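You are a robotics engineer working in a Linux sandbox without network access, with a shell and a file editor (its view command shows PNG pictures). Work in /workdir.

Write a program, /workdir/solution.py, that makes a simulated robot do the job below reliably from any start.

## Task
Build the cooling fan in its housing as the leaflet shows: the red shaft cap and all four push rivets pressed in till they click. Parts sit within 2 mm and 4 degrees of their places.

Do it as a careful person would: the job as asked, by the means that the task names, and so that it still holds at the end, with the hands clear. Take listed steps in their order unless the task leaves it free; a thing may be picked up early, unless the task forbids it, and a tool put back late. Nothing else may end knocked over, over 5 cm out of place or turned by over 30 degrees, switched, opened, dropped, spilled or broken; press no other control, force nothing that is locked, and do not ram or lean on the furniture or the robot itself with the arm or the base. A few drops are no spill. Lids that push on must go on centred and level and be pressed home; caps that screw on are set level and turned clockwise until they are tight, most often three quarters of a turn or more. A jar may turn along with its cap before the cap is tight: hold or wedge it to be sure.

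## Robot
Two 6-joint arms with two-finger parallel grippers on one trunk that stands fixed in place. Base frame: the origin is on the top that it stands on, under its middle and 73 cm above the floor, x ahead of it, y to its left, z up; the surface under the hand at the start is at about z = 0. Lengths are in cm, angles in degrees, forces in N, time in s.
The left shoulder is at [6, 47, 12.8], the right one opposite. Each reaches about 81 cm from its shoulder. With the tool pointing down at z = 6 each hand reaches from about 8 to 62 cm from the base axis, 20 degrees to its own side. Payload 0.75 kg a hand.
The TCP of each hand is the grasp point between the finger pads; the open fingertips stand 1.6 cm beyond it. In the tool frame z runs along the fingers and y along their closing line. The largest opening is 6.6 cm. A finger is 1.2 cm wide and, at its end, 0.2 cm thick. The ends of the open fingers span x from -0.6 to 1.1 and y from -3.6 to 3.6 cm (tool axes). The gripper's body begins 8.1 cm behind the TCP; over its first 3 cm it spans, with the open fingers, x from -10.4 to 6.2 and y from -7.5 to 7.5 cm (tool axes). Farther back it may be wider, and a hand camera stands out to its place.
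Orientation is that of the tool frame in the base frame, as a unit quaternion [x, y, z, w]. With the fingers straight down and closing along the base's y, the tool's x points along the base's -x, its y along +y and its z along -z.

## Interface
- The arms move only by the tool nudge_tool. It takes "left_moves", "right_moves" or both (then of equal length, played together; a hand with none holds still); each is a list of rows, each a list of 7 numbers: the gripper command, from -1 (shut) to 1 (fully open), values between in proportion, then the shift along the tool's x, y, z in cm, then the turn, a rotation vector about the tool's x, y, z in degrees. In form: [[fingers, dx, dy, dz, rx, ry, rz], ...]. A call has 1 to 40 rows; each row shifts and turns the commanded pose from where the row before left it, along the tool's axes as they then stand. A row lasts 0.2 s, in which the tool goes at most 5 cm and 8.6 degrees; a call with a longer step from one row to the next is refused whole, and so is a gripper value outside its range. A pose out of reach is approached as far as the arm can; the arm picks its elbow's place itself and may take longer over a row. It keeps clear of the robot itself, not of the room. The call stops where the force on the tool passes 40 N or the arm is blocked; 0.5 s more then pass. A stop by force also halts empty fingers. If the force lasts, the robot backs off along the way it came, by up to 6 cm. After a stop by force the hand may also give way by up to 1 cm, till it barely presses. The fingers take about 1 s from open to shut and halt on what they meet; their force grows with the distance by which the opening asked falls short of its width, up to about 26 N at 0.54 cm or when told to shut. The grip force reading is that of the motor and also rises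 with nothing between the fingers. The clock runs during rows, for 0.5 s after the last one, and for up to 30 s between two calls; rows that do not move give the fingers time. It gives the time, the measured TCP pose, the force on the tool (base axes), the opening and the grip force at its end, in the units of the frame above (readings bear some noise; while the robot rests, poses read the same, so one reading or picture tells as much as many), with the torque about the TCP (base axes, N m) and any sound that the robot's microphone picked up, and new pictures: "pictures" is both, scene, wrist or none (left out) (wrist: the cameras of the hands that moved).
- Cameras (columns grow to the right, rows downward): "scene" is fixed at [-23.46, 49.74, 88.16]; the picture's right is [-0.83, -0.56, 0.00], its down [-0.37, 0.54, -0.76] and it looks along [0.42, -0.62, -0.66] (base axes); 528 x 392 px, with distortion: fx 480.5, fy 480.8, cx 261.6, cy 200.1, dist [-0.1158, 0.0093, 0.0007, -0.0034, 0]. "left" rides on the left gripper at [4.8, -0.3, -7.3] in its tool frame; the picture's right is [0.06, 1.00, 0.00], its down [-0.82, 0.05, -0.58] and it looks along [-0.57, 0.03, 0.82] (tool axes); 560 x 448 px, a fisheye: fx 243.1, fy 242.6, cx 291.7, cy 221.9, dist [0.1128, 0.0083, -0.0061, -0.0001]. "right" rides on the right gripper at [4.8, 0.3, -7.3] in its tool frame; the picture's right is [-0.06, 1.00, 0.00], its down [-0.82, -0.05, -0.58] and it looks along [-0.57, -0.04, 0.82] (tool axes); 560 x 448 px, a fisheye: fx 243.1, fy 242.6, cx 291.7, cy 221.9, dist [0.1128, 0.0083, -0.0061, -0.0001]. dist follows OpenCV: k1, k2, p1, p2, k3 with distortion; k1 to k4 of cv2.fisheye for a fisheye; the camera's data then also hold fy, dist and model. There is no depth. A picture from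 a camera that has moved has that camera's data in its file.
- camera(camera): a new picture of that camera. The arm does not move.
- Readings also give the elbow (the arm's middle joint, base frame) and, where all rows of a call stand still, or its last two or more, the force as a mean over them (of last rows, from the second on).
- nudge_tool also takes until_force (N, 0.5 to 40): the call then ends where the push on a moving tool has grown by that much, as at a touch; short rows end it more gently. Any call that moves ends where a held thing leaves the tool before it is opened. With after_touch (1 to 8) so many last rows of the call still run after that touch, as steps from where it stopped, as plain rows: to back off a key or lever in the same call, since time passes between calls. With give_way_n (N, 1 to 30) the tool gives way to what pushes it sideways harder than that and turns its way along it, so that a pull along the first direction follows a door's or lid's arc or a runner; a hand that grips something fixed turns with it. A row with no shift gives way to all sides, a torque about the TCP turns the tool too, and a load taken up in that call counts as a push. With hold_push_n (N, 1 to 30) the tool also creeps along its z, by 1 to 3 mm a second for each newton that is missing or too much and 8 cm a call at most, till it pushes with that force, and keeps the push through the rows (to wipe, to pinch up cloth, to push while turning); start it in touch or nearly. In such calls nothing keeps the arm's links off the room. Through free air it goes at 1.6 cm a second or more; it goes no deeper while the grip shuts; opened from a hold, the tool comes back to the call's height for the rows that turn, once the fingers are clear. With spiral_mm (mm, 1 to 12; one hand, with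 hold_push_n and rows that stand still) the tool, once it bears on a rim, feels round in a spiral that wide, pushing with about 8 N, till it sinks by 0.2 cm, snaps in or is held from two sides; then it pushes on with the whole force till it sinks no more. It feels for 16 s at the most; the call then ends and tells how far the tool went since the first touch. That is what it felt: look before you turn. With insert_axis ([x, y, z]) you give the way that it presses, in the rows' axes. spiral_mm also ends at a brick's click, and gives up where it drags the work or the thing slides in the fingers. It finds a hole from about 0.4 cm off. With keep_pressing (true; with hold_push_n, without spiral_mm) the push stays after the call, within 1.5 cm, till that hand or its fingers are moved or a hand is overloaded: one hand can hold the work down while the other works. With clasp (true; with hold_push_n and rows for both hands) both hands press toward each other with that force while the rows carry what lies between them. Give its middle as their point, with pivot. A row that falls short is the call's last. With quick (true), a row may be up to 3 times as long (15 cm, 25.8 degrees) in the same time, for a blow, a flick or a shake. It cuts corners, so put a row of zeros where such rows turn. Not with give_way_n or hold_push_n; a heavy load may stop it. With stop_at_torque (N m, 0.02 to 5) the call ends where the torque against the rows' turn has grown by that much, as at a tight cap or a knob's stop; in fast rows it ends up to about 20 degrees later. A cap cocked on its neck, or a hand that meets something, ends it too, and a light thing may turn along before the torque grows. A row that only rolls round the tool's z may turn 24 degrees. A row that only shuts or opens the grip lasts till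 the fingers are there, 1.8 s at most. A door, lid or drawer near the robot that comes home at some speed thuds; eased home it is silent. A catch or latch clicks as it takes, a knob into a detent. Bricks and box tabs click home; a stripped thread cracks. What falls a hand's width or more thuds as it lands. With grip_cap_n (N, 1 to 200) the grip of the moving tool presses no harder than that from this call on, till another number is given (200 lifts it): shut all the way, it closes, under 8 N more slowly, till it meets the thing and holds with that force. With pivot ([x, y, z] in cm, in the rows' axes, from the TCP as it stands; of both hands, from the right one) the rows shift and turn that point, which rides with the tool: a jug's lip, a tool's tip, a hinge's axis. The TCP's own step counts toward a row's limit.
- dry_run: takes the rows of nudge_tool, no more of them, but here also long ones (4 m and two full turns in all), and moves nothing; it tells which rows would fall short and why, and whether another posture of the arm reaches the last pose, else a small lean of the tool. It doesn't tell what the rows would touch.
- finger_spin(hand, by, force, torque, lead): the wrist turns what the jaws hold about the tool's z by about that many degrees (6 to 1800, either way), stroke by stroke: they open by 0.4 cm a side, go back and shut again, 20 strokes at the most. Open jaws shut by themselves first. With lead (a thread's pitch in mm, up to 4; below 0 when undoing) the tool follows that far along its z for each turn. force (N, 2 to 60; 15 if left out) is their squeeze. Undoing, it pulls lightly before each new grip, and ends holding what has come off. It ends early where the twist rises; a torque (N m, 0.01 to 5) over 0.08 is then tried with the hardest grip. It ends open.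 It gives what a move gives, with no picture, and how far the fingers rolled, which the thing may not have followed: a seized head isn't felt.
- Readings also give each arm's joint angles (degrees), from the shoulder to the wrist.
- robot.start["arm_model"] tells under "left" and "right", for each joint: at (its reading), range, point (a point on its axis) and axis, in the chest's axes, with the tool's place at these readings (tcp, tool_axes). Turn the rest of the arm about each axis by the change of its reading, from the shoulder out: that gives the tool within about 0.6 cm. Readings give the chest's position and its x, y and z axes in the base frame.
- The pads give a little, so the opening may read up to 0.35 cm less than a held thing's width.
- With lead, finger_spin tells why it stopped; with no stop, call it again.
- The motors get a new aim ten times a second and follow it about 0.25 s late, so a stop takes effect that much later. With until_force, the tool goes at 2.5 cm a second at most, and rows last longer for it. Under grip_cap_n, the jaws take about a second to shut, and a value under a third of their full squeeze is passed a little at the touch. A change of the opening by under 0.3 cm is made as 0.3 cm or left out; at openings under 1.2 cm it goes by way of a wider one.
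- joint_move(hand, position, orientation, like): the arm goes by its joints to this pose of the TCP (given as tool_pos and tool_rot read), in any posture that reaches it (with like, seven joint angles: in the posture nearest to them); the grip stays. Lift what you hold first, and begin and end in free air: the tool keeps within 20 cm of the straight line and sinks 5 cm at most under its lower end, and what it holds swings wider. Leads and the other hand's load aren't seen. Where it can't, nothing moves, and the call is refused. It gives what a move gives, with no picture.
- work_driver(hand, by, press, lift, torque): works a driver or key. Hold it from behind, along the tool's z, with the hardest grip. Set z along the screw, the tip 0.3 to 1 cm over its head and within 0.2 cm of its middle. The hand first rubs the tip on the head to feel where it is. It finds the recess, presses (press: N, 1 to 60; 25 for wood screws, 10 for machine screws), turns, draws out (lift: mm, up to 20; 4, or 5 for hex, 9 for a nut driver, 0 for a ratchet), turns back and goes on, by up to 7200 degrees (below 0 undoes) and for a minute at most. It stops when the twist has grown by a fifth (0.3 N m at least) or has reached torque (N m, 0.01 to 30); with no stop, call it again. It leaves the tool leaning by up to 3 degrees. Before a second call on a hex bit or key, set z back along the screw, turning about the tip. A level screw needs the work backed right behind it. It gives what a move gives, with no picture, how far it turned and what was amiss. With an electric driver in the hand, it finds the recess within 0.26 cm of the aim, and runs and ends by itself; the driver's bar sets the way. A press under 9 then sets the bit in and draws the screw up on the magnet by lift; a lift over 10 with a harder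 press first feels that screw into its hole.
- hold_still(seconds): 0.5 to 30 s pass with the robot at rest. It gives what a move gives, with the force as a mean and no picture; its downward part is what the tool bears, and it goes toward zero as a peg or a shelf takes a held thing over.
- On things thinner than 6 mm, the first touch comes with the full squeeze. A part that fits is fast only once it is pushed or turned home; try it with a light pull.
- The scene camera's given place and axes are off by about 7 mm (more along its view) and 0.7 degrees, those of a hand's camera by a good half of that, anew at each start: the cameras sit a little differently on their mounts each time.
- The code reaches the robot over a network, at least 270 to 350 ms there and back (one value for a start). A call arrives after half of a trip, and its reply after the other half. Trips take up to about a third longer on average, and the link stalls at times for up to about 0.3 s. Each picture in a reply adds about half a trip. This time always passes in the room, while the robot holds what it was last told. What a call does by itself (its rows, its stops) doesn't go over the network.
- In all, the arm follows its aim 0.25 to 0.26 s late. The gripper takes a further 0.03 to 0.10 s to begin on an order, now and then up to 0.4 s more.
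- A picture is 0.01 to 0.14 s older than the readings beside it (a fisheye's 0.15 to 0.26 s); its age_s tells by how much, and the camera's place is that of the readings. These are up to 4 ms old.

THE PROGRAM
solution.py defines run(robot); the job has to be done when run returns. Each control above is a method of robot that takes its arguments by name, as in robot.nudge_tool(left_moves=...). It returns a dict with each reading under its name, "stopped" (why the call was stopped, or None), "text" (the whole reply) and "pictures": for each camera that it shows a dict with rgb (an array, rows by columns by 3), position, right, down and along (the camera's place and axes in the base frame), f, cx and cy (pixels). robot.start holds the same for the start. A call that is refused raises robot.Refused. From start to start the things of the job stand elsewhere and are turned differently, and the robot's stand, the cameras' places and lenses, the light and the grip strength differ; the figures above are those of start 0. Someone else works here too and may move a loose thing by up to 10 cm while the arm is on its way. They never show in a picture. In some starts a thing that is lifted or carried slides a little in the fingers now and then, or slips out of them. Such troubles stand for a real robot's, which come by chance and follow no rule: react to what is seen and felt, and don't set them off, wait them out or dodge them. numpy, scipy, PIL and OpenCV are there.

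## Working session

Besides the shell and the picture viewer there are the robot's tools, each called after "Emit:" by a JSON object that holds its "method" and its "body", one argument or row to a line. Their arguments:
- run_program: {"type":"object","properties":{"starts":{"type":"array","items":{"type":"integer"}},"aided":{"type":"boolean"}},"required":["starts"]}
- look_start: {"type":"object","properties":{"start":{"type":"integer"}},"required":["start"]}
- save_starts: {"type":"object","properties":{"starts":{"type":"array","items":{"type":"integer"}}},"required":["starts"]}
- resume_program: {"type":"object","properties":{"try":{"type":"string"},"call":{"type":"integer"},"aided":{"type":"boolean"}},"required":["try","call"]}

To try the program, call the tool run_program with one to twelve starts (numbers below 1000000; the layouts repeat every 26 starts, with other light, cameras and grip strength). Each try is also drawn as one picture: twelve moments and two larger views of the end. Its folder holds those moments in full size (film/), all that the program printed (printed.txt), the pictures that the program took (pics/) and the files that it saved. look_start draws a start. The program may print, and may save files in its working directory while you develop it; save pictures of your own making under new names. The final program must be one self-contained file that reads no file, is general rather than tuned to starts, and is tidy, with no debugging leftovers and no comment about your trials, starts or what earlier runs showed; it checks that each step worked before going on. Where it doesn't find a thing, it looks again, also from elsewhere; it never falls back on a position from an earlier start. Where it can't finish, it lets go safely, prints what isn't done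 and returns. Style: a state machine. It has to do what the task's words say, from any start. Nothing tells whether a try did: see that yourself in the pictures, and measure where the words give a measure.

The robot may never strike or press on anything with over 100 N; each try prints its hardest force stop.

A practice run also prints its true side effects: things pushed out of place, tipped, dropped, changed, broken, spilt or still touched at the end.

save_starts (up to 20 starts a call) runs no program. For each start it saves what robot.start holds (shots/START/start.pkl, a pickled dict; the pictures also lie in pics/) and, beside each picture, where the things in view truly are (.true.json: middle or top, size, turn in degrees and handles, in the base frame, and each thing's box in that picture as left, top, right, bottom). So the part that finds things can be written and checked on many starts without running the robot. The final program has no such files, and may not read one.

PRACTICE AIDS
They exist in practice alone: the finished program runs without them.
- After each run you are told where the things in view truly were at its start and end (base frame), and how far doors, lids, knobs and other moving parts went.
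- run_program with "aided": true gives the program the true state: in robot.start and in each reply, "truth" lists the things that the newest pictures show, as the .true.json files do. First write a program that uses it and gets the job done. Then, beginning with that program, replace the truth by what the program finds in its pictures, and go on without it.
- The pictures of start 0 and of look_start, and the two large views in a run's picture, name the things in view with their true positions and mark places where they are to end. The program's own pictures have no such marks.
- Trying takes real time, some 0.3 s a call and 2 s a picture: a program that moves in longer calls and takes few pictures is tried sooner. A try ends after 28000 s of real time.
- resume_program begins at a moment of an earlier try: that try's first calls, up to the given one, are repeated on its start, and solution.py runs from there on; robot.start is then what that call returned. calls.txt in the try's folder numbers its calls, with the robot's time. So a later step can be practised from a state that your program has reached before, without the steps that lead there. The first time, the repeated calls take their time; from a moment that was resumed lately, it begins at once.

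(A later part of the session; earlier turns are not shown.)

```bash
cd /workdir && cat src/80_job.py
```

```text
# ---------------------------------------------------------------------------
# The job, as a state machine
# ---------------------------------------------------------------------------

LOOKOUTS = [(15, 27, -22), (60, 27, -22), (72, 38, 0), (42, 38, 0), (10, 38, 0), (25, 48, 15), (50, 48, 15), (72, 48, 15)]
LOOKOUT_HEIGHT = 22.0                       # each lookout: the arm's swing, its reach and the hand's lean
HOVER = 3.0
SIGHTINGS = 9
MAX_TROUBLES = 30
MAX_FRUITLESS_SURVEYS = 5
NUDGES = [(0, 0), (0, 0), (0.13, 0), (-0.13, 0), (0, 0.13), (0, -0.13)]


class State(Enum):
    PREPARE = auto()        # move the left hand out of the way
    LEARN_FINGERS = auto()  # find the right hand's fingers in its camera
    SURVEY = auto()         # look over the table and find the housing
    CIRCLE = auto()         # look at the housing from all round; this also calibrates the arm
    MAP = auto()            # find the loose parts and whatever is in the way
    CHOOSE = auto()         # take up the leaflet's next step
    APPROACH = auto()       # hover over the part and see exactly how it lies
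    GRASP = auto()
    SET_DOWN = auto()       # lay the part where it can be taken again in a better grip
    CARRY = auto()
    ALIGN = auto()
    INSERT = auto()
    PRESS = auto()          # press the held part until it clicks
    RELEASE = auto()
    CHECK = auto()          # see that the part sits in the fan
    PUSH_HOME = auto()      # press a part that has not clicked with the shut fingertips
    RECOVER = auto()
    FINISH = auto()
    DONE = auto()


class Job:
    def __init__(self, robot):
        self.robot = robot
        self.hand = Hand(robot)
        self.calibration = self.hand.calibration
        self.shoulder = self.hand.arm.shoulder
        self.structure = [post(np.eye(4), 5, 100), post(shift(*self.shoulder[:2]), 11, 10),
                          Solid(shift(y=self.shoulder[1] - SIDE_ROOM - 50), 500, 50, 100)]
        self.random = np.random.default_rng(0)
        self.calibrated = False
        self.views = []
        self.boards = []
        self.boxes = []
        self.fan = None
        self.loose = []
        self.fitted = []
        self.empty_holes = list(HOLES)
        self.thing = self.grip = self.held = self.seat = self.hole = self.goal = None
        self.clicks_before = 0
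        self.surveys = self.fruitless = self.troubles = self.tries = self.looks = 0

    def run(self):
        state = State.PREPARE
        while state is not State.DONE:
            try:
                state = getattr(self, state.name.lower())()
            except (Trouble, self.robot.Refused) as trouble:
                print(f"{state.name}: {trouble}")
                self.troubles += 1
                state = State.RECOVER if self.troubles < MAX_TROUBLES else State.FINISH

    # ----- what is known -----

    @property
    def next_part(self):
        steps = [ROTOR, CAP, GUARD] + [RIVET] * len(HOLES)
        return steps[len(self.fitted)] if len(self.fitted) < len(steps) else None

    @property
    def fan_edges(self):
        return guarded_edges if GUARD in self.fitted else frame_edges if self.fitted else housing_edges

    @property
    def clicked(self):
        return self.hand.clicks > self.clicks_before

    def fan_solids(self):
        if self.fan is None:
            return []
        solids = [Solid(self.fan, HOUSING_HALF, HOUSING_HALF, HOUSING_TOP), post(self.fan, CAP_RADIUS, CAP_SEAT + CAP_TOP)]
        if GUARD in self.fitted:
            solids += [post(self.fan, GUARD_RADIUS, GUARD_SEAT + GUARD_TOP), post(self.fan, KNOB_RADIUS, GUARD_SEAT + KNOB_TOP)]
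            solids += [post(self.fan @ shift(*hole), FLANGE_RADIUS, RIVET_SEAT + HEAD_TOP)
                       for hole in HOLES if not any(hole is empty for empty in self.empty_holes)]
        return solids

    def fixtures(self):
        """What stands fixed; until the leaflets are found, one is taken to stand right behind the housing."""
        feet = self.boards or ([] if self.fan is None else [shift(self.fan[0, 3] + 8, self.fan[1, 3])])
        leaflets = [Solid(board_face(foot), BOARD_HEIGHT / 2, BOARD_WIDTH / 2, 0) for foot in feet]
        return self.structure + leaflets + self.boxes

    def solids(self, fan=True):
        """Everything on the table but the part at hand."""
        loose = [solid for thing in self.loose if thing is not self.thing for solid in thing.solids]
        return self.fixtures() + loose + (self.fan_solids() if fan else [])

    def load(self):
        """Points on the outside of the held part, in the tool frame."""
        if self.held is None:
            return None
        part = self.thing.part
        outline = [ring(radius, z, 12, 0, centre=(x, y))[:, POINT] for x, y, radius, top in part.posts for z in (0, top)]
        return carry(self.held @ inverse(part.rest), np.vstack(outline))

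    def nose(self):
        return carry(self.held, -Z * self.thing.part.nose)

    def height_over_seat(self):
        return (carry(self.hand.tool, self.nose()) - carry(self.goal, self.nose()))[2]

    def holds(self):
        return self.held is not None and self.grip.widths[0] < self.hand.width < self.grip.widths[1]

    # ----- moving and looking -----

    def awkwardness(self, tools, opening, solids, wanted, load=None):
        return awkwardness(self.calibration, tools, opening, solids, wanted, load)

    def detour(self, tools):
        return np.nan_to_num(np.linalg.norm(self.calibration.joints(tools) - self.hand.joints, axis=-1)) / 400

    def whim(self, count):
        """Random extra costs, so that what has failed more than once is tried in another way."""
        return self.random.random(count) * np.clip(self.fruitless - 2, 0, 2)

    def travel(self, tools, costs):
        """Go to the cheapest of these poses that the arm can get to; its index."""
        solids = self.solids() + [CLUTTER] + (self.thing.solids if self.thing in self.loose else [])
        for index in np.argsort(costs)[:min(np.isfinite(costs).sum(), 12)]:
            end = self.calibration.joints(tools[index])
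            for path in islice(routes(self.calibration, self.hand.joints, end, self.hand.opening, solids, self.load()), 2):
                if self.hand.can_follow(path):
                    self.hand.follow(path, 2.5)
                    return index
        raise Trouble("there is no clear way to go")

    def go_to_lookout(self, swing, reach, lean):
        tools = np.array([placed(*self.shoulder[:2], 0, swing - less) @ tool_at([reach, 0, LOOKOUT_HEIGHT], 0, lean)
                          for less in (0, 4, 8)])
        self.travel(tools, np.arange(len(tools)))

    def lift(self, rise=HOVER):
        """Raise the hand straight up, or, at the end of its reach, up and inward."""
        try:
            path = self.hand.line(self.hand.tool, shift(z=rise) @ self.hand.tool)
        except Trouble:
            path = [raised(self.calibration, self.hand.joints, carry(self.hand.tool, TIP)[2] + rise, 0.8)]
        self.hand.follow(np.array(path), 1.0)

    def find_fan(self, views):
        """Search the views for the housing, by whatever has been put into it last."""
        feature, radius, around, z = (("blueness", 5.0, 7.5, 4.5) if GUARD in self.fitted else
                                      ("darkness", 4.5, 6.5, 2.5) if self.fitted else ("redness", 2.2, 3.5, 0.8))
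        plan = Plan(views, self.shoulder, z)
        count, window, spread = (2, 16, (1, 1, 0.15, 0.5, 0.5, 10)) if self.calibrated else (1, 30, (2, 2, 2, 4, 4, 10))
        before = 0 if self.fan is None else heading(self.fan[:3, 0])
        fits = [search(best_views(views, np.r_[spot, 3], count), self.fan_edges,
                       [placed(*spot, 0, before + angle) for angle in range(-42, 46, 6)], window, spread, (6, 4, 3, 2, 2))
                for spot in plan.spots(getattr(plan, feature), radius, around, self.structure, 8)]
        fits = [fit for fit in fits if fit.good(0.6, 80)]
        return levelled(max(fits, key=lambda fit: fit.matched * fit.share).pose) if fits else None

    def fit_fan(self, view):
        """The fan's pose near where it was last seen."""
        starts = [self.fan, *best_guesses(view, self.fan_edges, [self.fan @ turn(Z * angle) for angle in (-2, 0, 2)], 8, 1)]
        fits = [fit_pose([view], self.fan_edges, start, (0.2, 0.2, 0.1, 0.25, 0.25, 0.7), (3, 2, 2), self.fan)
                for start in starts]
        return max(fits, key=lambda fit: fit.matched)

    def fit_held(self, view):
        """See how the part sits in the fingers, and mask it in the view."""
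        part = self.thing.part
        axes = pose(turn(Y * np.degrees(np.arctan2(self.held[0, 2], self.held[2, 2])))[:3, :3], self.held[:3, 3])
        camera, expected = inverse(axes) @ self.calibration.mount, inverse(axes) @ self.held
        unmasked = part is RIVET
        starts = [expected, *best_guesses(view, part.held_edges, [expected], 12, 1, camera, unmasked)]
        fit = max((fit_pose([view], part.held_edges, start, part.play, (4, 3, 2, 2), expected, [camera], unmasked)
                   for start in starts), key=lambda fit: fit.matched)
        if not fit.good(0.45, 9):
            raise Trouble(f"the {part.name} is not seen in the fingers")
        self.held = axes @ fit.pose
        if part is GUARD:
            blue = view.channels[BLUE] > 0.12 * (view.channels[GREY] + 0.3)
            view.hidden = view.hidden | ndimage.binary_dilation(blue, np.ones((5, 5)))
        else:
            pixels = view.pixels(carry(inverse(self.calibration.mount), self.load()))
            view.cover(cv2.convexHull(pixels.astype(np.float32))[:, 0], 2)

    def let_down(self, goal, heights):
        """Lower the held part by steps, but not on once it has met something."""
        self.goal = goal
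        for height in heights:
            self.hand.glide(shift(z=height) @ goal, free=False)
            if self.clicked or self.height_over_seat() > height + 0.4:
                break

    def press_until_click(self, point, forces):
        start = self.hand.aim
        for force in forces:
            if self.clicked:
                break
            self.hand.bear(start, force, point)
        self.hand.bear(start, 0, point)

    # ----- the states -----

    def prepare(self):
        if self.robot.start["left_tool_pos"][1] < 30:
            self.robot.joint_move(hand="left", position=[35, 40, 26], orientation=[0, 1, 0, 0])
        self.hand.take_aim()
        return State.LEARN_FINGERS

    def learn_fingers(self):
        self.go_to_lookout(64 - 17 * (self.troubles % 4), 36, -5)
        views = []
        for opening in (1.6, 3.3, 4.9, FULL_OPENING):
            self.hand.grip(opening)
            views.insert(0, self.hand.look())
        if not self.calibration.learn_fingers(views):
            raise Trouble("the fingers are not seen clearly")
        return State.SURVEY

    def survey(self):
        if self.fruitless >= MAX_FRUITLESS_SURVEYS:
            return State.FINISH
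        self.fruitless += 1
        self.hand.grip(FULL_OPENING)
        self.views = []
        for swing, reach, lean in LOOKOUTS:
            self.go_to_lookout(swing - (0, 7, 3, 11)[self.surveys % 4], reach - (0, 0, 3)[self.surveys % 3], lean)
            self.views.append(self.hand.look())
        self.surveys += 1
        fan = self.find_fan(self.views)
        if fan is None:
            return State.SURVEY
        self.fan = fan
        return State.CIRCLE

    def circle(self):
        centre = self.fan[:3, 3] + 2.5 * Z
        tools = np.array([tool_at(centre, yaw + 7 * self.surveys, lean) @ shift(*TIP - [1.5, 0, 10.5])
                          for yaw in range(0, 360, 20) for lean in (-35, -20, 0, 20, 35)])
        costs = self.awkwardness(tools, FULL_OPENING, self.solids() + [CLUTTER], 3)
        postures = np.nan_to_num(self.calibration.joints(tools)) * [1, 1, 1, 1.5, 1, 0.6]
        novelty = 100 - np.abs(postures[:, [3, 5]]).sum(1)
        for count in range(2 * SIGHTINGS):
            index = self.travel(tools, costs - novelty / 25)
            away = np.linalg.norm(postures - postures[index], axis=1)
            novelty = np.minimum(novelty, away) if count else away
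            view = self.hand.look()
            self.views.append(view)
            rough = len(self.calibration.sightings) < 2
            guesses = [self.fan @ placed(0, 0, z, angle) for z, angle in
                       (product((0, -1.5, 1.5), range(-8, 9, 4)) if rough else product((0,), (-2, 0, 2)))]
            fit = search([view], self.fan_edges, guesses, 50 if rough else 20, (2, 2, 2, 4, 4, 6), (6, 4, 3, 2, 2))
            if not fit.good(0.6, 80):
                return State.SURVEY
            if self.calibrated:
                self.fan = levelled(fit.pose)
            else:
                self.fan = self.calibration.add_sighting(view, fit)
                self.calibrated = len(self.calibration.sightings) >= SIGHTINGS
            if self.calibrated and count >= 3:
                return State.MAP
        raise Trouble("the housing's sightings do not agree")

    def map(self):
        views = [self.calibration.place(view) for view in self.views]
        self.boards = self.boards or Plan(views, self.shoulder).boards()
        for view in views:
            conceal(view, carry(self.fan, lattice([-HOUSING_HALF, HOUSING_HALF], [-HOUSING_HALF, HOUSING_HALF], [0, HOUSING_TOP])))
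            for foot in self.boards:
                conceal(view, carry(board_face(foot), lattice(np.array([-1, 1]) * BOARD_HEIGHT / 2, np.array([-1, 1]) * BOARD_WIDTH / 2, [0])))
        plan = Plan(views, self.shoulder)
        self.loose, self.boxes, self.thing = [], [], None
        for part in (ROTOR, GUARD):
            self.loose += self.find_loose(part, plan, views, int(part not in self.fitted))
        self.boxes = plan.boxes(self.solids() + [post(thing.place, 8.4, 3) for thing in self.loose if thing.part is GUARD])
        self.loose += self.find_loose(CAP, plan, views, int(CAP not in self.fitted))
        self.loose += self.find_loose(RIVET, plan, views, len(self.empty_holes))
        return State.CHOOSE

    def find_loose(self, part, plan, views, count):
        if not count:
            return []
        feature, radius, around = part.spot
        solids, fits = self.solids(), []
        for spot in plan.spots(getattr(plan, feature), radius, around, solids, 12 if part is RIVET else 3):
            pair = best_views(views, np.r_[spot, 0.6], 2)
            fits += [locate(part, pair, placed(*spot), 16)] if radius > 1 else [locate(part, [view], placed(*spot), 5) for view in pair]
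        things = []
        for fit in sorted(fits, key=lambda fit: -fit.share * min(fit.matched, 35)):
            thing = Thing(part, fit.pose, fit.share)
            if (fit.good(0.55 if self.fruitless < 2 else 0.45, 20) and all(apart(thing.place, other.place) > 2.2 for other in things)
                    and all(solid.distance(thing.place[:3, 3]) > 0 for solid in solids)):
                things.append(thing)
        return things[:count]

    def choose(self):
        part = self.next_part
        if part is None:
            return State.FINISH
        self.thing = next((thing for thing in self.loose if thing.part is part), None)
        self.looks = 0
        return State.SURVEY if self.thing is None else State.APPROACH

    def grip_costs(self, grips):
        place, solids = self.thing.place, self.solids()
        costs = np.array([grip.cost for grip in grips])
        for opening in {grip.opening for grip in grips}:
            chosen = [index for index, grip in enumerate(grips) if grip.opening == opening]
            tools = np.array([place @ grips[index].tool for index in chosen])
            costs[chosen] += self.awkwardness(tools, opening, solids, 0.7)
            costs[chosen] += self.awkwardness(shift(z=HOVER) @ tools, opening, solids, 1.0)
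        return costs

    def approach(self):
        thing, part = self.thing, self.thing.part
        hovers = np.array([shift(z=HOVER) @ thing.place @ grip.tool for grip in part.grips])
        costs = self.grip_costs(part.grips) + self.detour(hovers) + self.whim(len(hovers))
        if part is not RIVET:
            seats = np.array([self.fan @ placed(0, 0, part.seat + part.lifts[0], angle) for angle in part.seat_turns])
            costs += [strain(self.calibration.joints(seats @ grip.tool)).min() for grip in part.grips]
        if not np.isfinite(costs).any():
            self.loose.remove(thing)
            raise Trouble(f"there is no room to take the {part.name}")
        self.hand.grip(part.grips[np.argmin(costs)].opening)
        self.grip = part.grips[self.travel(hovers, costs)]
        fit = locate(part, [self.hand.look()], thing.place, 16)
        if not fit.good(0.6, 25):
            self.loose.remove(thing)
            return State.SURVEY if thing.share > 0.7 else State.CHOOSE
        before = thing.place
        thing.put(fit.pose)
        self.looks += 1
        if self.looks < 3 and (apart(before, thing.place) > 0.8 or angle_between(before[:3, 0], thing.place[:3, 0]) > 12):
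            return State.APPROACH
        if part is RIVET and self.grip_costs([LEANING_GRIP])[0] < 1.35:
            self.grip = LEANING_GRIP
            self.travel([shift(z=2) @ thing.place @ self.grip.tool], [0])
        return State.GRASP

    def grasp(self):
        hand, thing = self.hand, self.thing
        target = thing.place @ self.grip.tool
        if hand.opening != self.grip.opening:
            hand.grip(self.grip.opening)
        hand.settle(shift(z=1.4) @ target, aside=0.12, upright=0.3)
        hand.glide(shift(z=0.3) @ target)
        hand.settle(target, aside=0.08, upright=0.1, tries=4)
        self.held = inverse(hand.tool) @ thing.pose
        self.held[1, 3] = 0
        self.loose.remove(thing)
        self.seat, self.tries, self.clicks_before = None, 0, hand.clicks
        hand.grip(0)
        if self.holds():
            self.lift()
        if not self.holds():
            raise Trouble(f"the {thing.part.name} is not in the fingers")
        if not self.grip.fits:
            return State.SET_DOWN
        self.fruitless = 0
        if thing.part is not RIVET:
            self.fit_held(hand.look())
        return State.CARRY

    def set_down(self):
        thing, part, solids = self.thing, self.thing.part, self.solids()
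        places = np.array([placed(x, y, 0, yaw) for x in range(14, 45, 3) for y in range(-42, -5, 3) for yaw in range(0, 360, 20)])
        tools = places @ part.rest @ inverse(self.held)
        costs = self.awkwardness(tools, self.grip.opening, solids, 3, self.load()) + self.detour(tools)
        costs += np.linalg.norm(places[:, :2, 3] - self.hand.tool[:2, 3], axis=1) / 100
        if part is RIVET:
            costs += self.awkwardness(places @ LEANING_GRIP.tool, LEANING_GRIP.opening, solids, 3)
        index = self.travel(shift(z=2) @ tools, costs)
        self.let_down(tools[index], (0.4, 0.1, -0.1))
        thing.put(self.hand.tool @ self.held)
        self.hand.grip(self.grip.opening)
        self.held = None
        self.loose.insert(0, thing)
        self.lift()
        return State.CHOOSE

    def carry(self):
        part = self.thing.part
        if part is RIVET:
            self.hole = max(self.empty_holes, key=lambda hole: np.linalg.norm(carry(self.fan, hole) - self.shoulder))
        middle = self.hole if part is RIVET else np.zeros(3)
        seats = np.array([placed(*middle + Z * part.seat, angle) for angle in part.seat_turns])
        tools, solids = self.fan @ seats @ inverse(self.held), self.solids(fan=part is RIVET)
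        above = shift(z=part.lifts[0] + 1.5) @ tools
        costs = (self.awkwardness(shift(z=0.4) @ tools, self.hand.width + 0.3, solids, 0.2 if part is RIVET else 1)
                 + self.awkwardness(above, part.release, solids, 1) + self.detour(above))
        self.seat = seats[self.travel(above, costs)]
        return State.ALIGN

    def align(self):
        part = self.thing.part
        for lift in part.lifts:
            view = self.hand.look()
            self.fit_held(view)
            fit = self.fit_fan(view)
            if not fit.good(0.5, 10):
                raise Trouble("the housing is not where it was")
            self.fan = levelled(fit.pose)
            self.goal = shift(*NUDGES[self.tries % len(NUDGES)]) @ fit.pose @ self.seat @ inverse(self.held)
            self.hand.settle(shift(z=lift) @ self.goal, self.nose())
        return State.INSERT

    def insert(self):
        part = self.thing.part
        self.let_down(self.goal, part.steps)
        if self.clicked or self.height_over_seat() < part.slack:
            return State.PRESS if part.snaps else State.RELEASE
        self.tries += 1
        self.hand.glide(shift(z=part.lifts[0]) @ self.goal, free=False)
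        return State.ALIGN if self.tries < len(NUDGES) else State.SET_DOWN

    def press(self):
        self.press_until_click(self.nose(), (3, 6, 9, 12, 15, 19, 23))
        return State.RELEASE

    def release(self):
        self.hand.grip(self.thing.part.release)
        self.held = None
        self.lift()
        return State.CHECK

    def check(self):
        part = self.thing.part
        view = self.hand.look()
        fit = self.fit_fan(view)
        if fit.good(0.5, 30):
            self.fan = levelled(fit.pose)
        seat = self.fan @ self.seat
        guesses = [seat @ turn(Z * angle) for angle in (part.headings if part is ROTOR else (0,))]
        fit = search([view], part.held_edges, guesses, 6, (0.3, 0.3, 0.3, 2, 2, 5), (3, 2, 2))
        there = fit.good(0.45, 10) and apart(fit.pose, seat) < 0.4
        if part.snaps and there and not self.clicked:
            return State.PUSH_HOME
        if not (there or part.snaps and self.clicked):
            print(f"CHECK: the {part.name} is not in its place")
            return State.SURVEY
        self.fitted.append(part)
        if part is RIVET:
            self.empty_holes = [hole for hole in self.empty_holes if hole is not self.hole]
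        return State.CHOOSE

    def push_home(self):
        top = carry(self.fan @ self.seat, Z * (HEAD_TOP if self.thing.part is RIVET else CAP_TOP))
        options = list(product(range(0, 360, 15), (0, 8, -8)))
        tools = np.array([tool_at(top, yaw, lean) for yaw, lean in options])
        self.hand.grip(0)
        costs = self.awkwardness(tools, 0, self.solids(fan=False), 1) + self.detour(tools) + [abs(lean) / 8 for _, lean in options]
        target = tools[self.travel(shift(z=HOVER) @ tools, costs)]
        self.hand.settle(shift(z=1.3) @ target)
        for height in (0.8, 0.5, 0.2):
            self.hand.glide(shift(z=height) @ target, free=False)
        self.press_until_click(TIP, (4, 8, 12, 16, 20, 25, 30))
        self.lift()
        self.hand.grip(self.thing.part.release)
        if not self.clicked:
            raise Trouble(f"the {self.thing.part.name} does not click")
        return State.CHECK

    def recover(self):
        if self.held is not None and self.seat is not None and self.clicked:
            return State.RELEASE
        lost = self.held is not None and not self.holds()
        if lost:
            self.held = None
            self.hand.grip(self.grip.opening)
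        if carry(self.hand.tool, TIP)[2] < 10:
            self.lift(2)
        self.hand.take_aim()
        if self.calibration.finger_fit is None:
            return State.LEARN_FINGERS
        if self.held is not None:
            return State.SET_DOWN
        return State.SURVEY

    def finish(self):
        try:
            if self.holds():
                self.set_down()
            self.go_to_lookout(*LOOKOUTS[4])
        except (Trouble, self.robot.Refused) as trouble:
            print(f"FINISH: {trouble}")
        missing = [part.name for part in (ROTOR, CAP, GUARD) if part not in self.fitted]
        missing += [f"{len(self.empty_holes)} of the {len(HOLES)} push rivets"] * bool(self.empty_holes)
        print("Not fitted: " + ", ".join(missing) + "." if missing else "The fan is built.")
        return State.DONE


def run(robot):
    Job(robot).run()
```

```bash
cd /workdir && cat src/75_parts.py src/70_plan.py
```

```text
# ---------------------------------------------------------------------------
# The loose parts: how each is recognised, held and fitted
# ---------------------------------------------------------------------------


@dataclass(frozen=True, eq=False)
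class Grip:
    tool: np.ndarray            # the tool's pose, in the frame of the place where the part lies
    opening: float
    widths: tuple               # between which the fingers read when they hold the part
    cost: float = 0.0
    fits: bool = True           # whether the part can be put into the fan in this grip


@dataclass(frozen=True, eq=False)
class Part:
    name: str
    edges: Callable             # its edge model
    rest: np.ndarray            # its pose, in the frame of the place where it lies
    posts: tuple                # (x, y, radius, top) of the posts that stand for it there
    spot: tuple                 # the plan's feature that sets it off, its radius and that of its surround
    headings: Sequence          # turns worth trying when it is looked for
    grips: Sequence
    held_edges: Callable        # what is seen of it in the hand
    play: tuple                 # how far it may lie from where it is expected in the hand
    seat: float                 # the height of its underside in the finished fan
    seat_turns: Sequence        # the turns in which it fits there
    nose: float                 # how far it reaches below its underside
    lifts: tuple                # heights over the seat at which it is lined up
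    steps: tuple                # heights over the seat by which it is let down
    slack: float                # the height over the seat under which it has gone in
    snaps: bool
    release: float              # the opening that lets go of it in the fan


def round_grips(height, opening, width):
    return [Grip(tool_at([0, 0, height], yaw, lean), opening, (width - 0.35, width + 0.35), (lean / 20) ** 2)
            for yaw in range(0, 360, 15) for lean in (0, 8, 16, 24, -8, -16, -24)]


def rivet_grips():
    """Grips from above: across the head or, where room is short, aslant or from end to end."""
    grips = []
    for yaw, lean, roll in product(range(0, 360, 15), (0, 10, 20, 30, -10, -20, -30), (0, 7, 14, -7, -14)):
        askew = abs(wrapped(yaw, 180))
        middle, opening, widths = (0.44, 2.9, (1.7, 2.4)) if askew == 90 else (-0.16, 2.2 if askew < 20 else 2.5, (0.9, 1.9))
        low = TIP_HALF_WIDTH * np.sin(np.radians(abs(lean))) + opening / 2 * np.sin(np.radians(abs(roll)))
        if low < 0.33 and not 45 < askew < 90:
            cost = min(askew / 45, 1) * 1.2 + (lean / 25) ** 2 + (roll / 12) ** 2
            grips.append(Grip(tool_at([middle, 0, 0.19 + low], yaw, lean, roll), opening, widths, cost, fits=False))
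    return grips


LEANING_GRIP = Grip(tool_at([-0.08, 0, 0.58], 0, 54), 2.2, (1.0, 1.45))    # from behind the head, to set the rivet upright
HOLES = [turn(Z * 90 * k)[:3, :3] @ [HOLE_OFFSET, HOLE_OFFSET, 0] for k in range(4)]

ROTOR = Part("rotor", rotor_edges, np.eye(4), ((0, 0, ROTOR_RADIUS, BLADE_TOP), (0, 0, HUB_RADIUS, HUB_TOP)),
             ("darkness", 4.5, 6.5), range(-25, 26, 5), round_grips(1.8, 5.6, 4.08),
             rotor_edges, (0.3, 0.1, 0.3, 2, 4, 2), ROTOR_SEAT, range(0, 360, 15), 0.0,
             (4.1, 3.6), (3.1, 2.7, 2.2, 1.0, 0.4, 0.0, -0.25), 0.45, False, 5.2)
CAP = Part("shaft cap", cap_edges, np.eye(4), ((0, 0, CAP_RADIUS, CAP_TOP),),
           ("redness", 0.7, 1.5), (0,), round_grips(0.35, 2.6, 1.5),
           cap_edges, (0.2, 0.1, 0.1, 0.5, 1.5, 0.1), CAP_SEAT, range(0, 360, 15), 0.0,
           (1.5, 1.05), (0.7, 0.35, 0.1), 0.45, True, 2.6)
GUARD = Part("finger guard", guard_edges, np.eye(4),
             ((0, 0, GUARD_RADIUS, GUARD_TOP), (0, 0, KNOB_RADIUS, KNOB_TOP), *((x, y, 1.0, EAR_TOP) for x, y, _ in HOLES)),
             ("blueness", 5.0, 7.5), range(-44, 45, 4), round_grips(1.95, 5.0, 3.16),
             guard_edges, (0.3, 0.1, 0.3, 2, 4, 2), GUARD_SEAT, range(0, 360, 90), 0.0,
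             (1.8, 1.3), (0.9, 0.6, 0.3, 0.0, -0.3), 0.25, False, 4.4)
RIVET = Part("push rivet", rivet_edges, lying(0.3, 0, 180), ((0, 0, 0.85, 1.3), (1.0, 0, 0.45, 0.9)),
             ("gleam", 0.5, 1.3), range(-180, 180, 15), rivet_grips(),
             head_edges, (0.3, 0.2, 0.01, 0.01, 0.01, 0.01), RIVET_SEAT, range(0, 360, 4), SHANK_LENGTH,
             (1.9, 1.5), (1.1, 0.8, 0.5, 0.3), 0.85, True, 1.9)


class Thing:
    """A part that lies on the table."""

    def __init__(self, part, where, share=1.0):
        self.part = part
        self.share = share
        self.put(where)

    def put(self, where):
        place = where @ inverse(self.part.rest)
        self.place = levelled(place, place[2, 3])

    @property
    def pose(self):
        return self.place @ self.part.rest

    @property
    def solids(self):
        return [post(self.place @ shift(x, y), radius, top) for x, y, radius, top in self.part.posts]


def locate(part, views, place, window):
    """The best fit of a part that lies on the table near a place."""
    guesses = [place @ turn(Z * angle) @ part.rest for angle in part.headings]
    return search(views, part.edges, guesses, window, (1, 1, 0.12, 0.7, 0.7, 12), (4, 3, 2, 2) if window > 5 else (3, 2, 2))


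# ---------------------------------------------------------------------------
# Finding things on the table
# ---------------------------------------------------------------------------

CELL = 0.15
PLAN_XS = np.arange(0, 62, CELL)
PLAN_YS = np.arange(-57, 55, CELL)
REACH = 72.0
BOARD_WIDTH = 42.0
BOARD_HEIGHT = 29.7
BOARD_SLOPE = 63.4


def overlook(view, points):
    """How well a view shows points: best from near by and straight above."""
    ray = view.camera[:3, 3] - points
    distance = np.linalg.norm(ray, axis=-1)
    return (np.maximum(ray[..., 2], 0) / distance) ** 12 * (25 / distance) ** 4


def best_views(views, point, count):
    return sorted(views, key=lambda view: -overlook(view, point) * view.sees(point))[:count]


def conceal(view, corners):
    """Mark what a convex body with these corners hides in a view."""
    corners = np.asarray(corners)
    points = np.linspace(corners[:, None], corners[None], 9).reshape(-1, 3)
    pixels = np.clip(view.project(points), -300, 900).astype(np.float32)
    view.cover(cv2.convexHull(pixels)[:, 0], 1)


def blurred(image, width):
    return cv2.GaussianBlur(image, (0, 0), width / CELL)


def cell_position(row, column):
    return np.array([PLAN_XS[0] + CELL * row, PLAN_YS[0] + CELL * column])


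class Plan:
    """The table from above, pieced together from views."""

    def __init__(self, views, shoulder, z=0.6):
        self.grid = np.stack(np.broadcast_arrays(PLAN_XS[:, None], PLAN_YS[None, :], z), -1)
        self.in_reach = np.linalg.norm(self.grid[..., :2] - shoulder[:2], axis=-1) < REACH
        total, weight = 0, 0
        for view in views:
            colour, clear = view.plan(self.grid)
            share = clear * overlook(view, self.grid)
            total, weight = total + colour * share[..., None], weight + share
        self.seen = weight > 1e-7
        colour = np.where(self.seen[..., None], total / np.maximum(weight, 1e-7)[..., None], 1).astype(np.float32)
        red, green, blue = np.moveaxis(colour, -1, 0)
        level = colour.mean(-1)
        self.darkness = -np.log(level + 0.1)
        self.gleam = cv2.morphologyEx(blurred(np.log(colour.min(-1) + 0.1), 0.12), cv2.MORPH_TOPHAT,
                                      cv2.getStructuringElement(cv2.MORPH_ELLIPSE, (int(1.5 / CELL) | 1,) * 2))
        self.blueness = (blue - red) / (level + 0.3)
        self.redness = (red - np.maximum(green, blue)) / (level + 0.3)

    def outside(self, solids, margin):
        """Cells that were seen and lie clear of the solids."""
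        clear = self.seen.copy()
        for solid in solids:
            clear &= solid.distance(self.grid) > margin
        return clear

    def spots(self, feature, radius, around, solids, count):
        """Places where a feature, over a disc, most exceeds its values on a circle round it."""
        soft = blurred(feature, 0.15 * around)
        angles = np.radians(np.arange(0, 360, 30))
        steps = np.round(around / CELL * np.c_[np.cos(angles), np.sin(angles)]).astype(int)
        surround = np.sort([np.roll(soft, step, (0, 1)) for step in steps], axis=0)[-4]
        score = np.where(self.outside(solids, 0.0) & self.in_reach, blurred(feature, radius / 2) - surround, 0)
        peaks = np.argwhere((score == ndimage.maximum_filter(score, int(2 * around / CELL))) & (score > 0.04))
        return [cell_position(*peak) for peak in sorted(peaks, key=lambda peak: -score[tuple(peak)])[:count]]

    def boards(self):
        """Poses of the leaflets' lower edges: long straight steps from the table up to warm white paper."""
        paper = blurred(np.clip(-self.blueness, -0.1, 0.1) * 4 - np.clip(self.darkness, -0.5, 0.1), 0.2)
        reach = int(0.45 / CELL)
        step = np.tanh((np.roll(paper, -reach, 0) - np.roll(paper, reach, 0)) / 0.25)
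        step *= ndimage.minimum_filter(self.seen, 4 * reach)
        found = []
        for _ in range(2):
            options = []
            for slant in np.tan(np.radians(np.arange(-14, 14.1, 0.5))):
                shear = np.array([[1, 0, 0], [-slant, 1, slant * len(PLAN_YS) / 2]])
                sheared = cv2.warpAffine(step, shear, step.shape[::-1], flags=cv2.INTER_LINEAR | cv2.WARP_INVERSE_MAP)
                score = ndimage.uniform_filter1d(sheared - 0.3, int(BOARD_WIDTH / CELL), axis=1, mode="constant", cval=-0.3)
                row, column = np.unravel_index(score.argmax(), score.shape)
                options.append((score.max(), *cell_position(shear[1] @ [column, row, 1], column), slant))
            score, x, y, slant = max(options)
            if score < 0:
                break
            found.append(placed(x - 0.3, y, 0, np.degrees(np.arctan(slant))))
            step[:, np.abs(PLAN_YS - y) < BOARD_WIDTH / 2 + 1] = 0
        return found

    def boxes(self, solids):
        """Solids round the slate-grey trays and racks, taken to be about half as high as they are wide."""
        clear = self.outside(solids, 0.8)
        ground = cv2.resize(ndimage.percentile_filter(self.darkness[::10, ::10], 30, size=19), self.darkness.shape[::-1])
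        tint = blurred(self.blueness, 0.2)
        slate = clear & (self.darkness > ground + 0.27) & (tint > np.median(tint[clear & self.in_reach]) + 0.027)
        slate = slate.astype(np.uint8)
        for operation, size in ((cv2.MORPH_OPEN, 0.7), (cv2.MORPH_CLOSE, 4.0), (cv2.MORPH_OPEN, 2.2)):
            slate = cv2.morphologyEx(slate, operation, np.ones((int(size / CELL) | 1,) * 2))
        found = []
        for outline in cv2.findContours(slate, cv2.RETR_EXTERNAL, cv2.CHAIN_APPROX_SIMPLE)[0]:
            middle, size, angle = cv2.minAreaRect(outline[..., ::-1].copy())
            half = np.array(size) * CELL / 2
            if half.max() > 2.5:
                found.append(Solid(placed(*cell_position(*middle), 0, angle), *half, min(0.85 * half.min(), 5.5)))
        return found


def board_face(foot):
    """Pose of the middle of a leaflet, with z out of its printed side."""
    return foot @ turn(Y * -BOARD_SLOPE) @ shift(BOARD_HEIGHT / 2)


def search(views, model, guesses, window, spread, reaches=(4, 3, 2, 2)):
    """The best fit near any of the guessed poses, which share the height that the thing should be at."""
    starts = best_guesses(views[0], model, guesses, window)
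    fits = [fit_pose(views, model, start, spread, reaches, pose(start[:3, :3], [*start[:2, 3], guesses[0][2, 3]]))
            for start in starts]
    return max(fits, key=lambda fit: fit.matched * fit.share)
```

```bash
cd /workdir && cat src/10_geometry.py src/20_picture.py
```

```text
from dataclasses import dataclass
from enum import Enum, auto
from itertools import islice, product
from typing import Callable, Sequence

import cv2
import numpy as np
from scipy import ndimage
from scipy.optimize import least_squares
from scipy.spatial.transform import Rotation

# ---------------------------------------------------------------------------
# Rigid motions (4 x 4 matrices; lengths in cm, angles in degrees)
# ---------------------------------------------------------------------------

X, Y, Z = np.eye(3)


def unit(v):
    return v / (np.linalg.norm(v, axis=-1, keepdims=True) + 1e-12)


def pose(rotation=np.eye(3), position=(0, 0, 0)):
    result = np.eye(4)
    result[:3, :3] = rotation
    result[:3, 3] = position
    return result


def shift(x=0.0, y=0.0, z=0.0):
    return pose(position=(x, y, z))


def turn(vector):
    return pose(cv2.Rodrigues(np.radians(vector, dtype=float))[0])


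def placed(x, y, z=0.0, yaw=0.0):
    return shift(x, y, z) @ turn(Z * yaw)


def inverse(a):
    return pose(a[:3, :3].T, -a[:3, :3].T @ a[:3, 3])


def carry(a, points):
    return np.asarray(points) @ a[:3, :3].T + a[:3, 3]


def rotation_vector(rotation):
    return Rotation.from_matrix(rotation).as_rotvec(degrees=True)


def difference(a, b):
    """Shift and turn, in the outer frame's axes, that bring pose b to pose a."""
    return np.r_[a[:3, 3] - b[:3, 3], rotation_vector(a[:3, :3] @ b[:3, :3].T)]


def displaced(a, step):
    """The counterpart of difference: pose a after such a shift and turn."""
    return pose(turn(step[3:])[:3, :3] @ a[:3, :3], a[:3, 3] + step[:3])


def angle_between(a, b):
    return np.degrees(np.arccos(np.clip(unit(a) @ unit(b), -1, 1)))


def heading(vector):
    return np.degrees(np.arctan2(vector[1], vector[0]))


def wrapped(angle, period=360.0):
    return (angle + period / 2) % period - period / 2


def levelled(a, z=0.0):
    return placed(a[0, 3], a[1, 3], z, heading(a[:3, 0]))


def apart(a, b):
    """Horizontal distance between two poses."""
    return np.linalg.norm(a[:2, 3] - b[:2, 3])


# ---------------------------------------------------------------------------
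# The right arm and its gripper
# ---------------------------------------------------------------------------

UPPER_ARM = np.array([6.0, 0.0, 30.0])
FOREARM = 30.0
WRIST_TO_TCP = 20.0
FULL_OPENING = 6.6
TIP = np.array([0.305, 0.0, 1.61])          # middle of the fingertips' end edge, tool frame
TIP_HALF_WIDTH = 0.5
TIP_THICKNESS = 0.176
DOWN = turn(Y * 180)


class Arm:
    """Kinematics of the six joints, from the shoulder out."""

    def __init__(self, shoulder):
        self.shoulder = np.asarray(shoulder, float)

    def frames(self, q):
        base = pose(position=self.shoulder) @ turn(Z * q[0])
        upper = base @ turn(Y * q[1])
        elbow = upper @ shift(*UPPER_ARM) @ turn(Y * q[2])
        roll = elbow @ shift(z=FOREARM) @ turn(Z * q[3])
        wrist = roll @ turn(Y * q[4])
        return base, upper, elbow, roll, wrist, wrist @ turn(Z * q[5]) @ shift(z=WRIST_TO_TCP)

    def tool(self, q):
        return self.frames(q)[-1]

    def jacobian(self, q, point=(0, 0, 0)):
        """Shift (cm) and turn (degrees) of a point of the tool for one degree of each joint."""
        frames = np.array(self.frames(q))
        axes = frames[np.arange(6), :3, [2, 1, 1, 2, 1, 2]]
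        levers = carry(frames[-1], point) - frames[:, :3, 3]
        return np.vstack([np.radians(np.cross(axes, levers)).T, axes.T])

    def joints(self, tools):
        """Joint angles, elbow up, for one tool pose or a stack of them; NaN out of reach."""
        wrist = tools[..., :3, 3] - WRIST_TO_TCP * tools[..., :3, 2] - self.shoulder
        out, up = np.hypot(wrist[..., 0], wrist[..., 1]), wrist[..., 2]
        span, upper = np.hypot(out, up), np.linalg.norm(UPPER_ARM)
        with np.errstate(invalid="ignore"):
            at_shoulder = np.arccos((span ** 2 + upper ** 2 - FOREARM ** 2) / (2 * span * upper))
            at_wrist = np.arccos((span ** 2 - upper ** 2 + FOREARM ** 2) / (2 * span * FOREARM))
        swing = np.arctan2(wrist[..., 1], wrist[..., 0])
        lean = np.arctan2(out, up) - at_shoulder - np.arctan2(UPPER_ARM[0], UPPER_ARM[2])
        pitch = np.arctan2(out, up) + at_wrist
        cs, ss, cp, sp = np.cos(swing), np.sin(swing), np.cos(pitch), np.sin(pitch)
        forearm = np.stack([np.stack([cs * cp, ss * cp, -sp], -1),
                            np.stack([-ss, cs, 0 * cs], -1),
                            np.stack([cs * sp, ss * sp, cp], -1)], -2)
        hand = forearm @ tools[..., :3, :3]
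        return np.degrees(np.stack([
            swing, lean, pitch - lean,
            np.arctan2(hand[..., 1, 2], hand[..., 0, 2]),
            np.arccos(np.clip(hand[..., 2, 2], -1, 1)),
            np.arctan2(hand[..., 2, 1], -hand[..., 2, 0])], -1))


def tool_at(point, yaw, lean=0.0, roll=0.0):
    """Tool pose with the fingertips at a point; lean > 0 lowers the camera's side, roll lowers one finger."""
    return placed(*point, yaw) @ turn(Y * -lean) @ turn(X * roll) @ DOWN @ shift(*-TIP)


# ---------------------------------------------------------------------------
# Pictures, and fitting edge models to them
# ---------------------------------------------------------------------------

GREY, BLUE, RED, CREAM = range(4)
CHANNEL_MIX = np.array([[1 / 3, 1 / 3, 1 / 3], [-1, 0, 1], [1, -1, 0], [2.0, -0.5, -0.5]], np.float32)
POINT, TANGENT, OUTWARD, SIGN, CHANNEL = slice(0, 3), slice(3, 6), slice(6, 9), 9, 10


class View:
    """One fisheye picture of the right hand's camera."""

    def __init__(self, picture, opening):
        self.rgb = np.asarray(picture["rgb"])
        self.focal = np.array([picture["f"], picture["fy"]])
        self.centre = np.array([picture["cx"], picture["cy"]])
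        self.distortion = np.asarray(picture["dist"])
        axes = np.column_stack([picture["right"], picture["down"], picture["along"]])
        self.read_pose = pose(Rotation.from_matrix(axes).as_matrix(), picture["position"])
        self.opening = opening
        self.camera = self.read_pose
        self.size = np.array(self.rgb.shape[1::-1])
        rows, columns = np.indices(self.rgb.shape[:2])
        radius = np.hypot(columns - self.centre[0], rows - self.centre[1])
        self.blind = (radius > 1.15 * self.focal[0]) | (rows < 3) | (rows >= self.size[1] - 3)
        self.blind |= (columns < 3) | (columns >= self.size[0] - 3)
        self.hidden = self.blind.copy()
        self.colour = self._balanced(~self.blind & (rows < 0.45 * self.size[1]))
        self.channels = np.moveaxis(self.colour @ CHANNEL_MIX.T, -1, 0).copy()
        self.channels[CREAM] -= 4 * np.maximum(-self.channels[BLUE] - 0.3 * self.channels[GREY], 0)

    def _balanced(self, region):
        """The picture scaled so that its plain grey surfaces read (1, 1, 1)."""
        colour = cv2.GaussianBlur(self.rgb.astype(np.float32), (0, 0), 0.7)
        sample = colour[region][::5]
        level = sample.mean(1)
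        plain = np.ptp(sample, axis=1) < 0.35 * level
        if plain.sum() > 200:
            sample, level = sample[plain], level[plain]
        return colour / np.maximum(np.median(sample[level >= np.median(level)], axis=0), 1)

    def pixels(self, points):
        """Picture positions of points given in the camera's frame."""
        aside = np.hypot(points[..., 0], points[..., 1]) + 1e-9
        angle = np.arctan2(aside, points[..., 2])
        bent = angle * np.polyval(np.r_[self.distortion[3::-1], 1], np.minimum(angle, 1.5) ** 2)
        return points[..., :2] * (bent / aside)[..., None] * self.focal + self.centre

    def project(self, points):
        return self.pixels(carry(inverse(self.camera), points))

    def indices(self, pixels):
        index = np.clip(np.round(pixels), 0, self.size - 1).astype(int)
        return index[..., 1], index[..., 0]

    def sees(self, points):
        return ~self.hidden[self.indices(self.project(points))]

    def cover(self, pixels, margin=3):
        """Mark a polygon of the picture as hidden."""
        mask = np.zeros(self.hidden.shape, np.uint8)
        outline = [np.round(pixels).astype(np.int32)]
        cv2.fillPoly(mask, outline, 1)
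        cv2.polylines(mask, outline, True, 1, 2 * margin + 1)
        self.hidden = self.hidden | (mask > 0)

    def plan(self, grid):
        """The colours at a grid of points, and which of the points are in sight."""
        pixels = self.project(grid).astype(np.float32)
        colour = cv2.remap(self.colour, pixels[..., 0], pixels[..., 1], cv2.INTER_LINEAR)
        return colour, ~self.hidden[self.indices(pixels)]


def edges(points, tangents, outwards, sign, channel):
    """Edge samples. sign: +1 where the channel rises outward, -1 where it falls, 0 for either."""
    count = len(points)
    return np.c_[points, np.broadcast_to(tangents, (count, 3)), np.broadcast_to(outwards, (count, 3)),
                 np.full(count, sign), np.full(count, channel)]


def ring(radius, z, count, sign, channel=GREY, centre=(0, 0)):
    angles = (np.arange(count) + 0.5) * 2 * np.pi / count
    out = np.c_[np.cos(angles), np.sin(angles), 0 * angles]
    return edges(out * radius + [*centre, z], np.cross(Z, out), out, sign, channel)


def segment(start, end, outward, count, sign, channel=GREY):
    start, end = np.asarray(start, float), np.asarray(end, float)
    along = (np.arange(count)[:, None] + 0.5) / count
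    return edges(start + (end - start) * along, unit(end - start), outward, sign, channel)


def moved(model, a):
    rotation = a[:3, :3].T
    return np.c_[carry(a, model[:, POINT]), model[:, TANGENT] @ rotation, model[:, OUTWARD] @ rotation, model[:, SIGN:]]


def fourfold(*parts):
    return np.vstack([moved(np.vstack(parts), turn(Z * 90 * k)) for k in range(4)])


def traced(view, model, mask):
    """Pixels and outward normals of edges given in the camera's frame, and which are in sight."""
    at = view.pixels(model[:, POINT])
    along = unit(view.pixels(model[:, POINT] + 0.01 * model[:, TANGENT]) - at)
    normal = along[:, ::-1] * [1, -1]
    outward = view.pixels(model[:, POINT] + 0.01 * model[:, OUTWARD]) - at
    normal *= np.where((normal * outward).sum(1) < 0, -1, 1)[:, None]
    return at, normal, ~mask[view.indices(at)]


def profiles(view, model, at, normal, offsets):
    """Contrast across each edge, in its expected sense, at the offsets along its normal."""
    spread = normal[:, ::-1] * [1, -1]
    step = offsets[1] - offsets[0]
    wider = np.r_[offsets[0] - step, offsets, offsets[-1] + step]
    where = (at[:, None, None] + normal[:, None, None] * wider[None, :, None, None]
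             + spread[:, None, None] * np.array([-1.0, 0.0, 1.0])[None, None, :, None])
    channel = np.broadcast_to(model[:, CHANNEL, None, None], where.shape[:-1])
    values = ndimage.map_coordinates(view.channels, [channel, where[..., 1], where[..., 0]], order=1, mode="nearest")
    level = ndimage.map_coordinates(view.channels[GREY], [at[:, 1], at[:, 0]], order=1, mode="nearest")
    values = values.mean(2)
    slope = (values[:, 2:] - values[:, :-2]) / (2 * step) / (0.3 + 0.7 * level[:, None])
    return np.where(model[:, SIGN, None] == 0, np.abs(slope), slope * model[:, SIGN, None])


def edge_offsets(view, model, at, normal, reach):
    """Distance in pixels from each edge sample to its match in the picture, and the match's contrast."""
    offsets = np.arange(-reach - 0.5, reach + 0.51, 0.5)
    slope = profiles(view, model, at, normal, offsets)
    before, here, after = slope[:, :-2], slope[:, 1:-1], slope[:, 2:]
    appeal = np.where((here > before) & (here >= after), np.sqrt(np.maximum(here, 0)), 0)
    best = (appeal * np.exp(-0.5 * (offsets[1:-1] / reach) ** 2)).argmax(1)
    pick = np.arange(len(model)), best
    bend = np.minimum(before[pick] - 2 * here[pick] + after[pick], -1e-9)
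    fine = np.clip(0.25 * (before[pick] - after[pick]) / bend, -0.25, 0.25)
    return offsets[1:-1][best] + fine, appeal[pick] ** 2


class Fit:
    """A fitted pose, how well the picture fixes it, and how many of the edges in sight agree."""

    def __init__(self, where, information, matched, in_sight):
        self.pose = where
        self.information = information
        self.matched = matched
        self.share = matched / max(in_sight, 1)

    def good(self, share, matched):
        return self.share >= share and self.matched >= matched


def fit_pose(views, model, start, spread, reaches=(4, 3, 2, 2), prior=None, cameras=None, unmasked=False):
    """Pose that lays a model's edges on the pictures.

    model(view, eye) gives the edges in sight from the point eye of its own frame; spread is how far the
    pose is expected to lie from prior (x, y, z, and turns about them); cameras replaces the views' poses.
    """
    prior = start if prior is None else prior
    cameras = cameras or [view.camera for view in views]
    stiffness = np.diag(1 / np.asarray(spread, float) ** 2)
    where = start
    for reach in reaches:
        rows, misses, trust, in_sight = [], [], [], 0
        for view, camera in zip(views, cameras):
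            local = inverse(camera) @ where
            seen = moved(model(view, inverse(local)[:3, 3]), local)
            at, normal, clear = traced(view, seen, view.blind if unmasked else view.hidden)
            seen, at, normal = seen[clear], at[clear], normal[clear]
            miss, contrast = edge_offsets(view, seen, at, normal, reach)
            pull = np.stack([((view.pixels(seen[:, POINT] + 0.01 * axis) - at) * normal).sum(1) / 0.01
                             for axis in (X, Y, Z)], 1) @ camera[:3, :3].T
            lever = carry(camera, seen[:, POINT]) - where[:3, 3]
            rows.append(np.c_[pull, np.radians(np.cross(lever, pull))])
            misses.append(miss)
            trust.append(np.clip((contrast - 0.008) / 0.03, 0, 1))
            in_sight += len(seen)
        rows, misses, trust = np.vstack(rows), np.concatenate(misses), np.concatenate(trust)
        step = np.zeros(6)
        for scale in (0.6 * reach, 0.4 * reach, 0.3 * reach, 0.3 * reach):
            weights = trust / (1 + ((misses - rows @ step) / scale) ** 2) ** 2 / 0.5
            information = rows.T @ (rows * weights[:, None])
            step = np.linalg.solve(information + stiffness,
                                   rows.T @ (weights * misses) - stiffness @ difference(where, prior))
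        where = displaced(where, step)
    matched = np.sum((trust > 0.15) & (np.abs(misses - rows @ step) < 0.8))
    return Fit(where, information, int(matched), in_sight)


def best_guesses(view, model, guesses, window, count=3, camera=None, unmasked=False):
    """Slide each guessed pose across the picture, up to window pixels; the poses whose edges lie best."""
    camera = view.camera if camera is None else camera
    smooth = [cv2.GaussianBlur(channel, (0, 0), 1.0) for channel in view.channels]
    scale = 1 / (0.3 + 0.7 * smooth[GREY])
    slopes = np.array([np.stack(np.gradient(channel)[::-1], -1) * scale[..., None] for channel in smooth])
    mask = view.blind if unmasked else view.hidden
    steps = np.arange(-window, window + 0.1, 1.0 if window <= 8 else 2.0)
    slides = np.stack(np.meshgrid(steps, steps), -1).reshape(-1, 2)
    found = []
    for guess in guesses:
        local = inverse(camera) @ guess
        seen = moved(model(view, inverse(local)[:3, 3]), local)
        at, normal, _ = traced(view, seen, mask)
        index = view.indices(at + slides[:, None])
        slope = (slopes[(seen[:, CHANNEL].astype(int),) + index] * normal).sum(-1)
        slope = np.where(seen[:, SIGN] == 0, 0.5 * np.abs(slope), slope * seen[:, SIGN])
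        scores = (np.tanh(slope / 0.04) * ~mask[index]).sum(1)
        middle = seen[:, POINT].mean(0)
        across = np.linalg.svd(middle[None])[2][1:]
        rate = np.stack([view.pixels(middle + 0.01 * axis) - view.pixels(middle) for axis in across], 1) / 0.01
        slide = np.linalg.solve(rate, slides[scores.argmax()]) @ across
        found.append((scores.max(), shift(*camera[:3, :3] @ slide) @ guess))
    return [guess for _, guess in sorted(found, key=lambda item: -item[0])[:count]]
```

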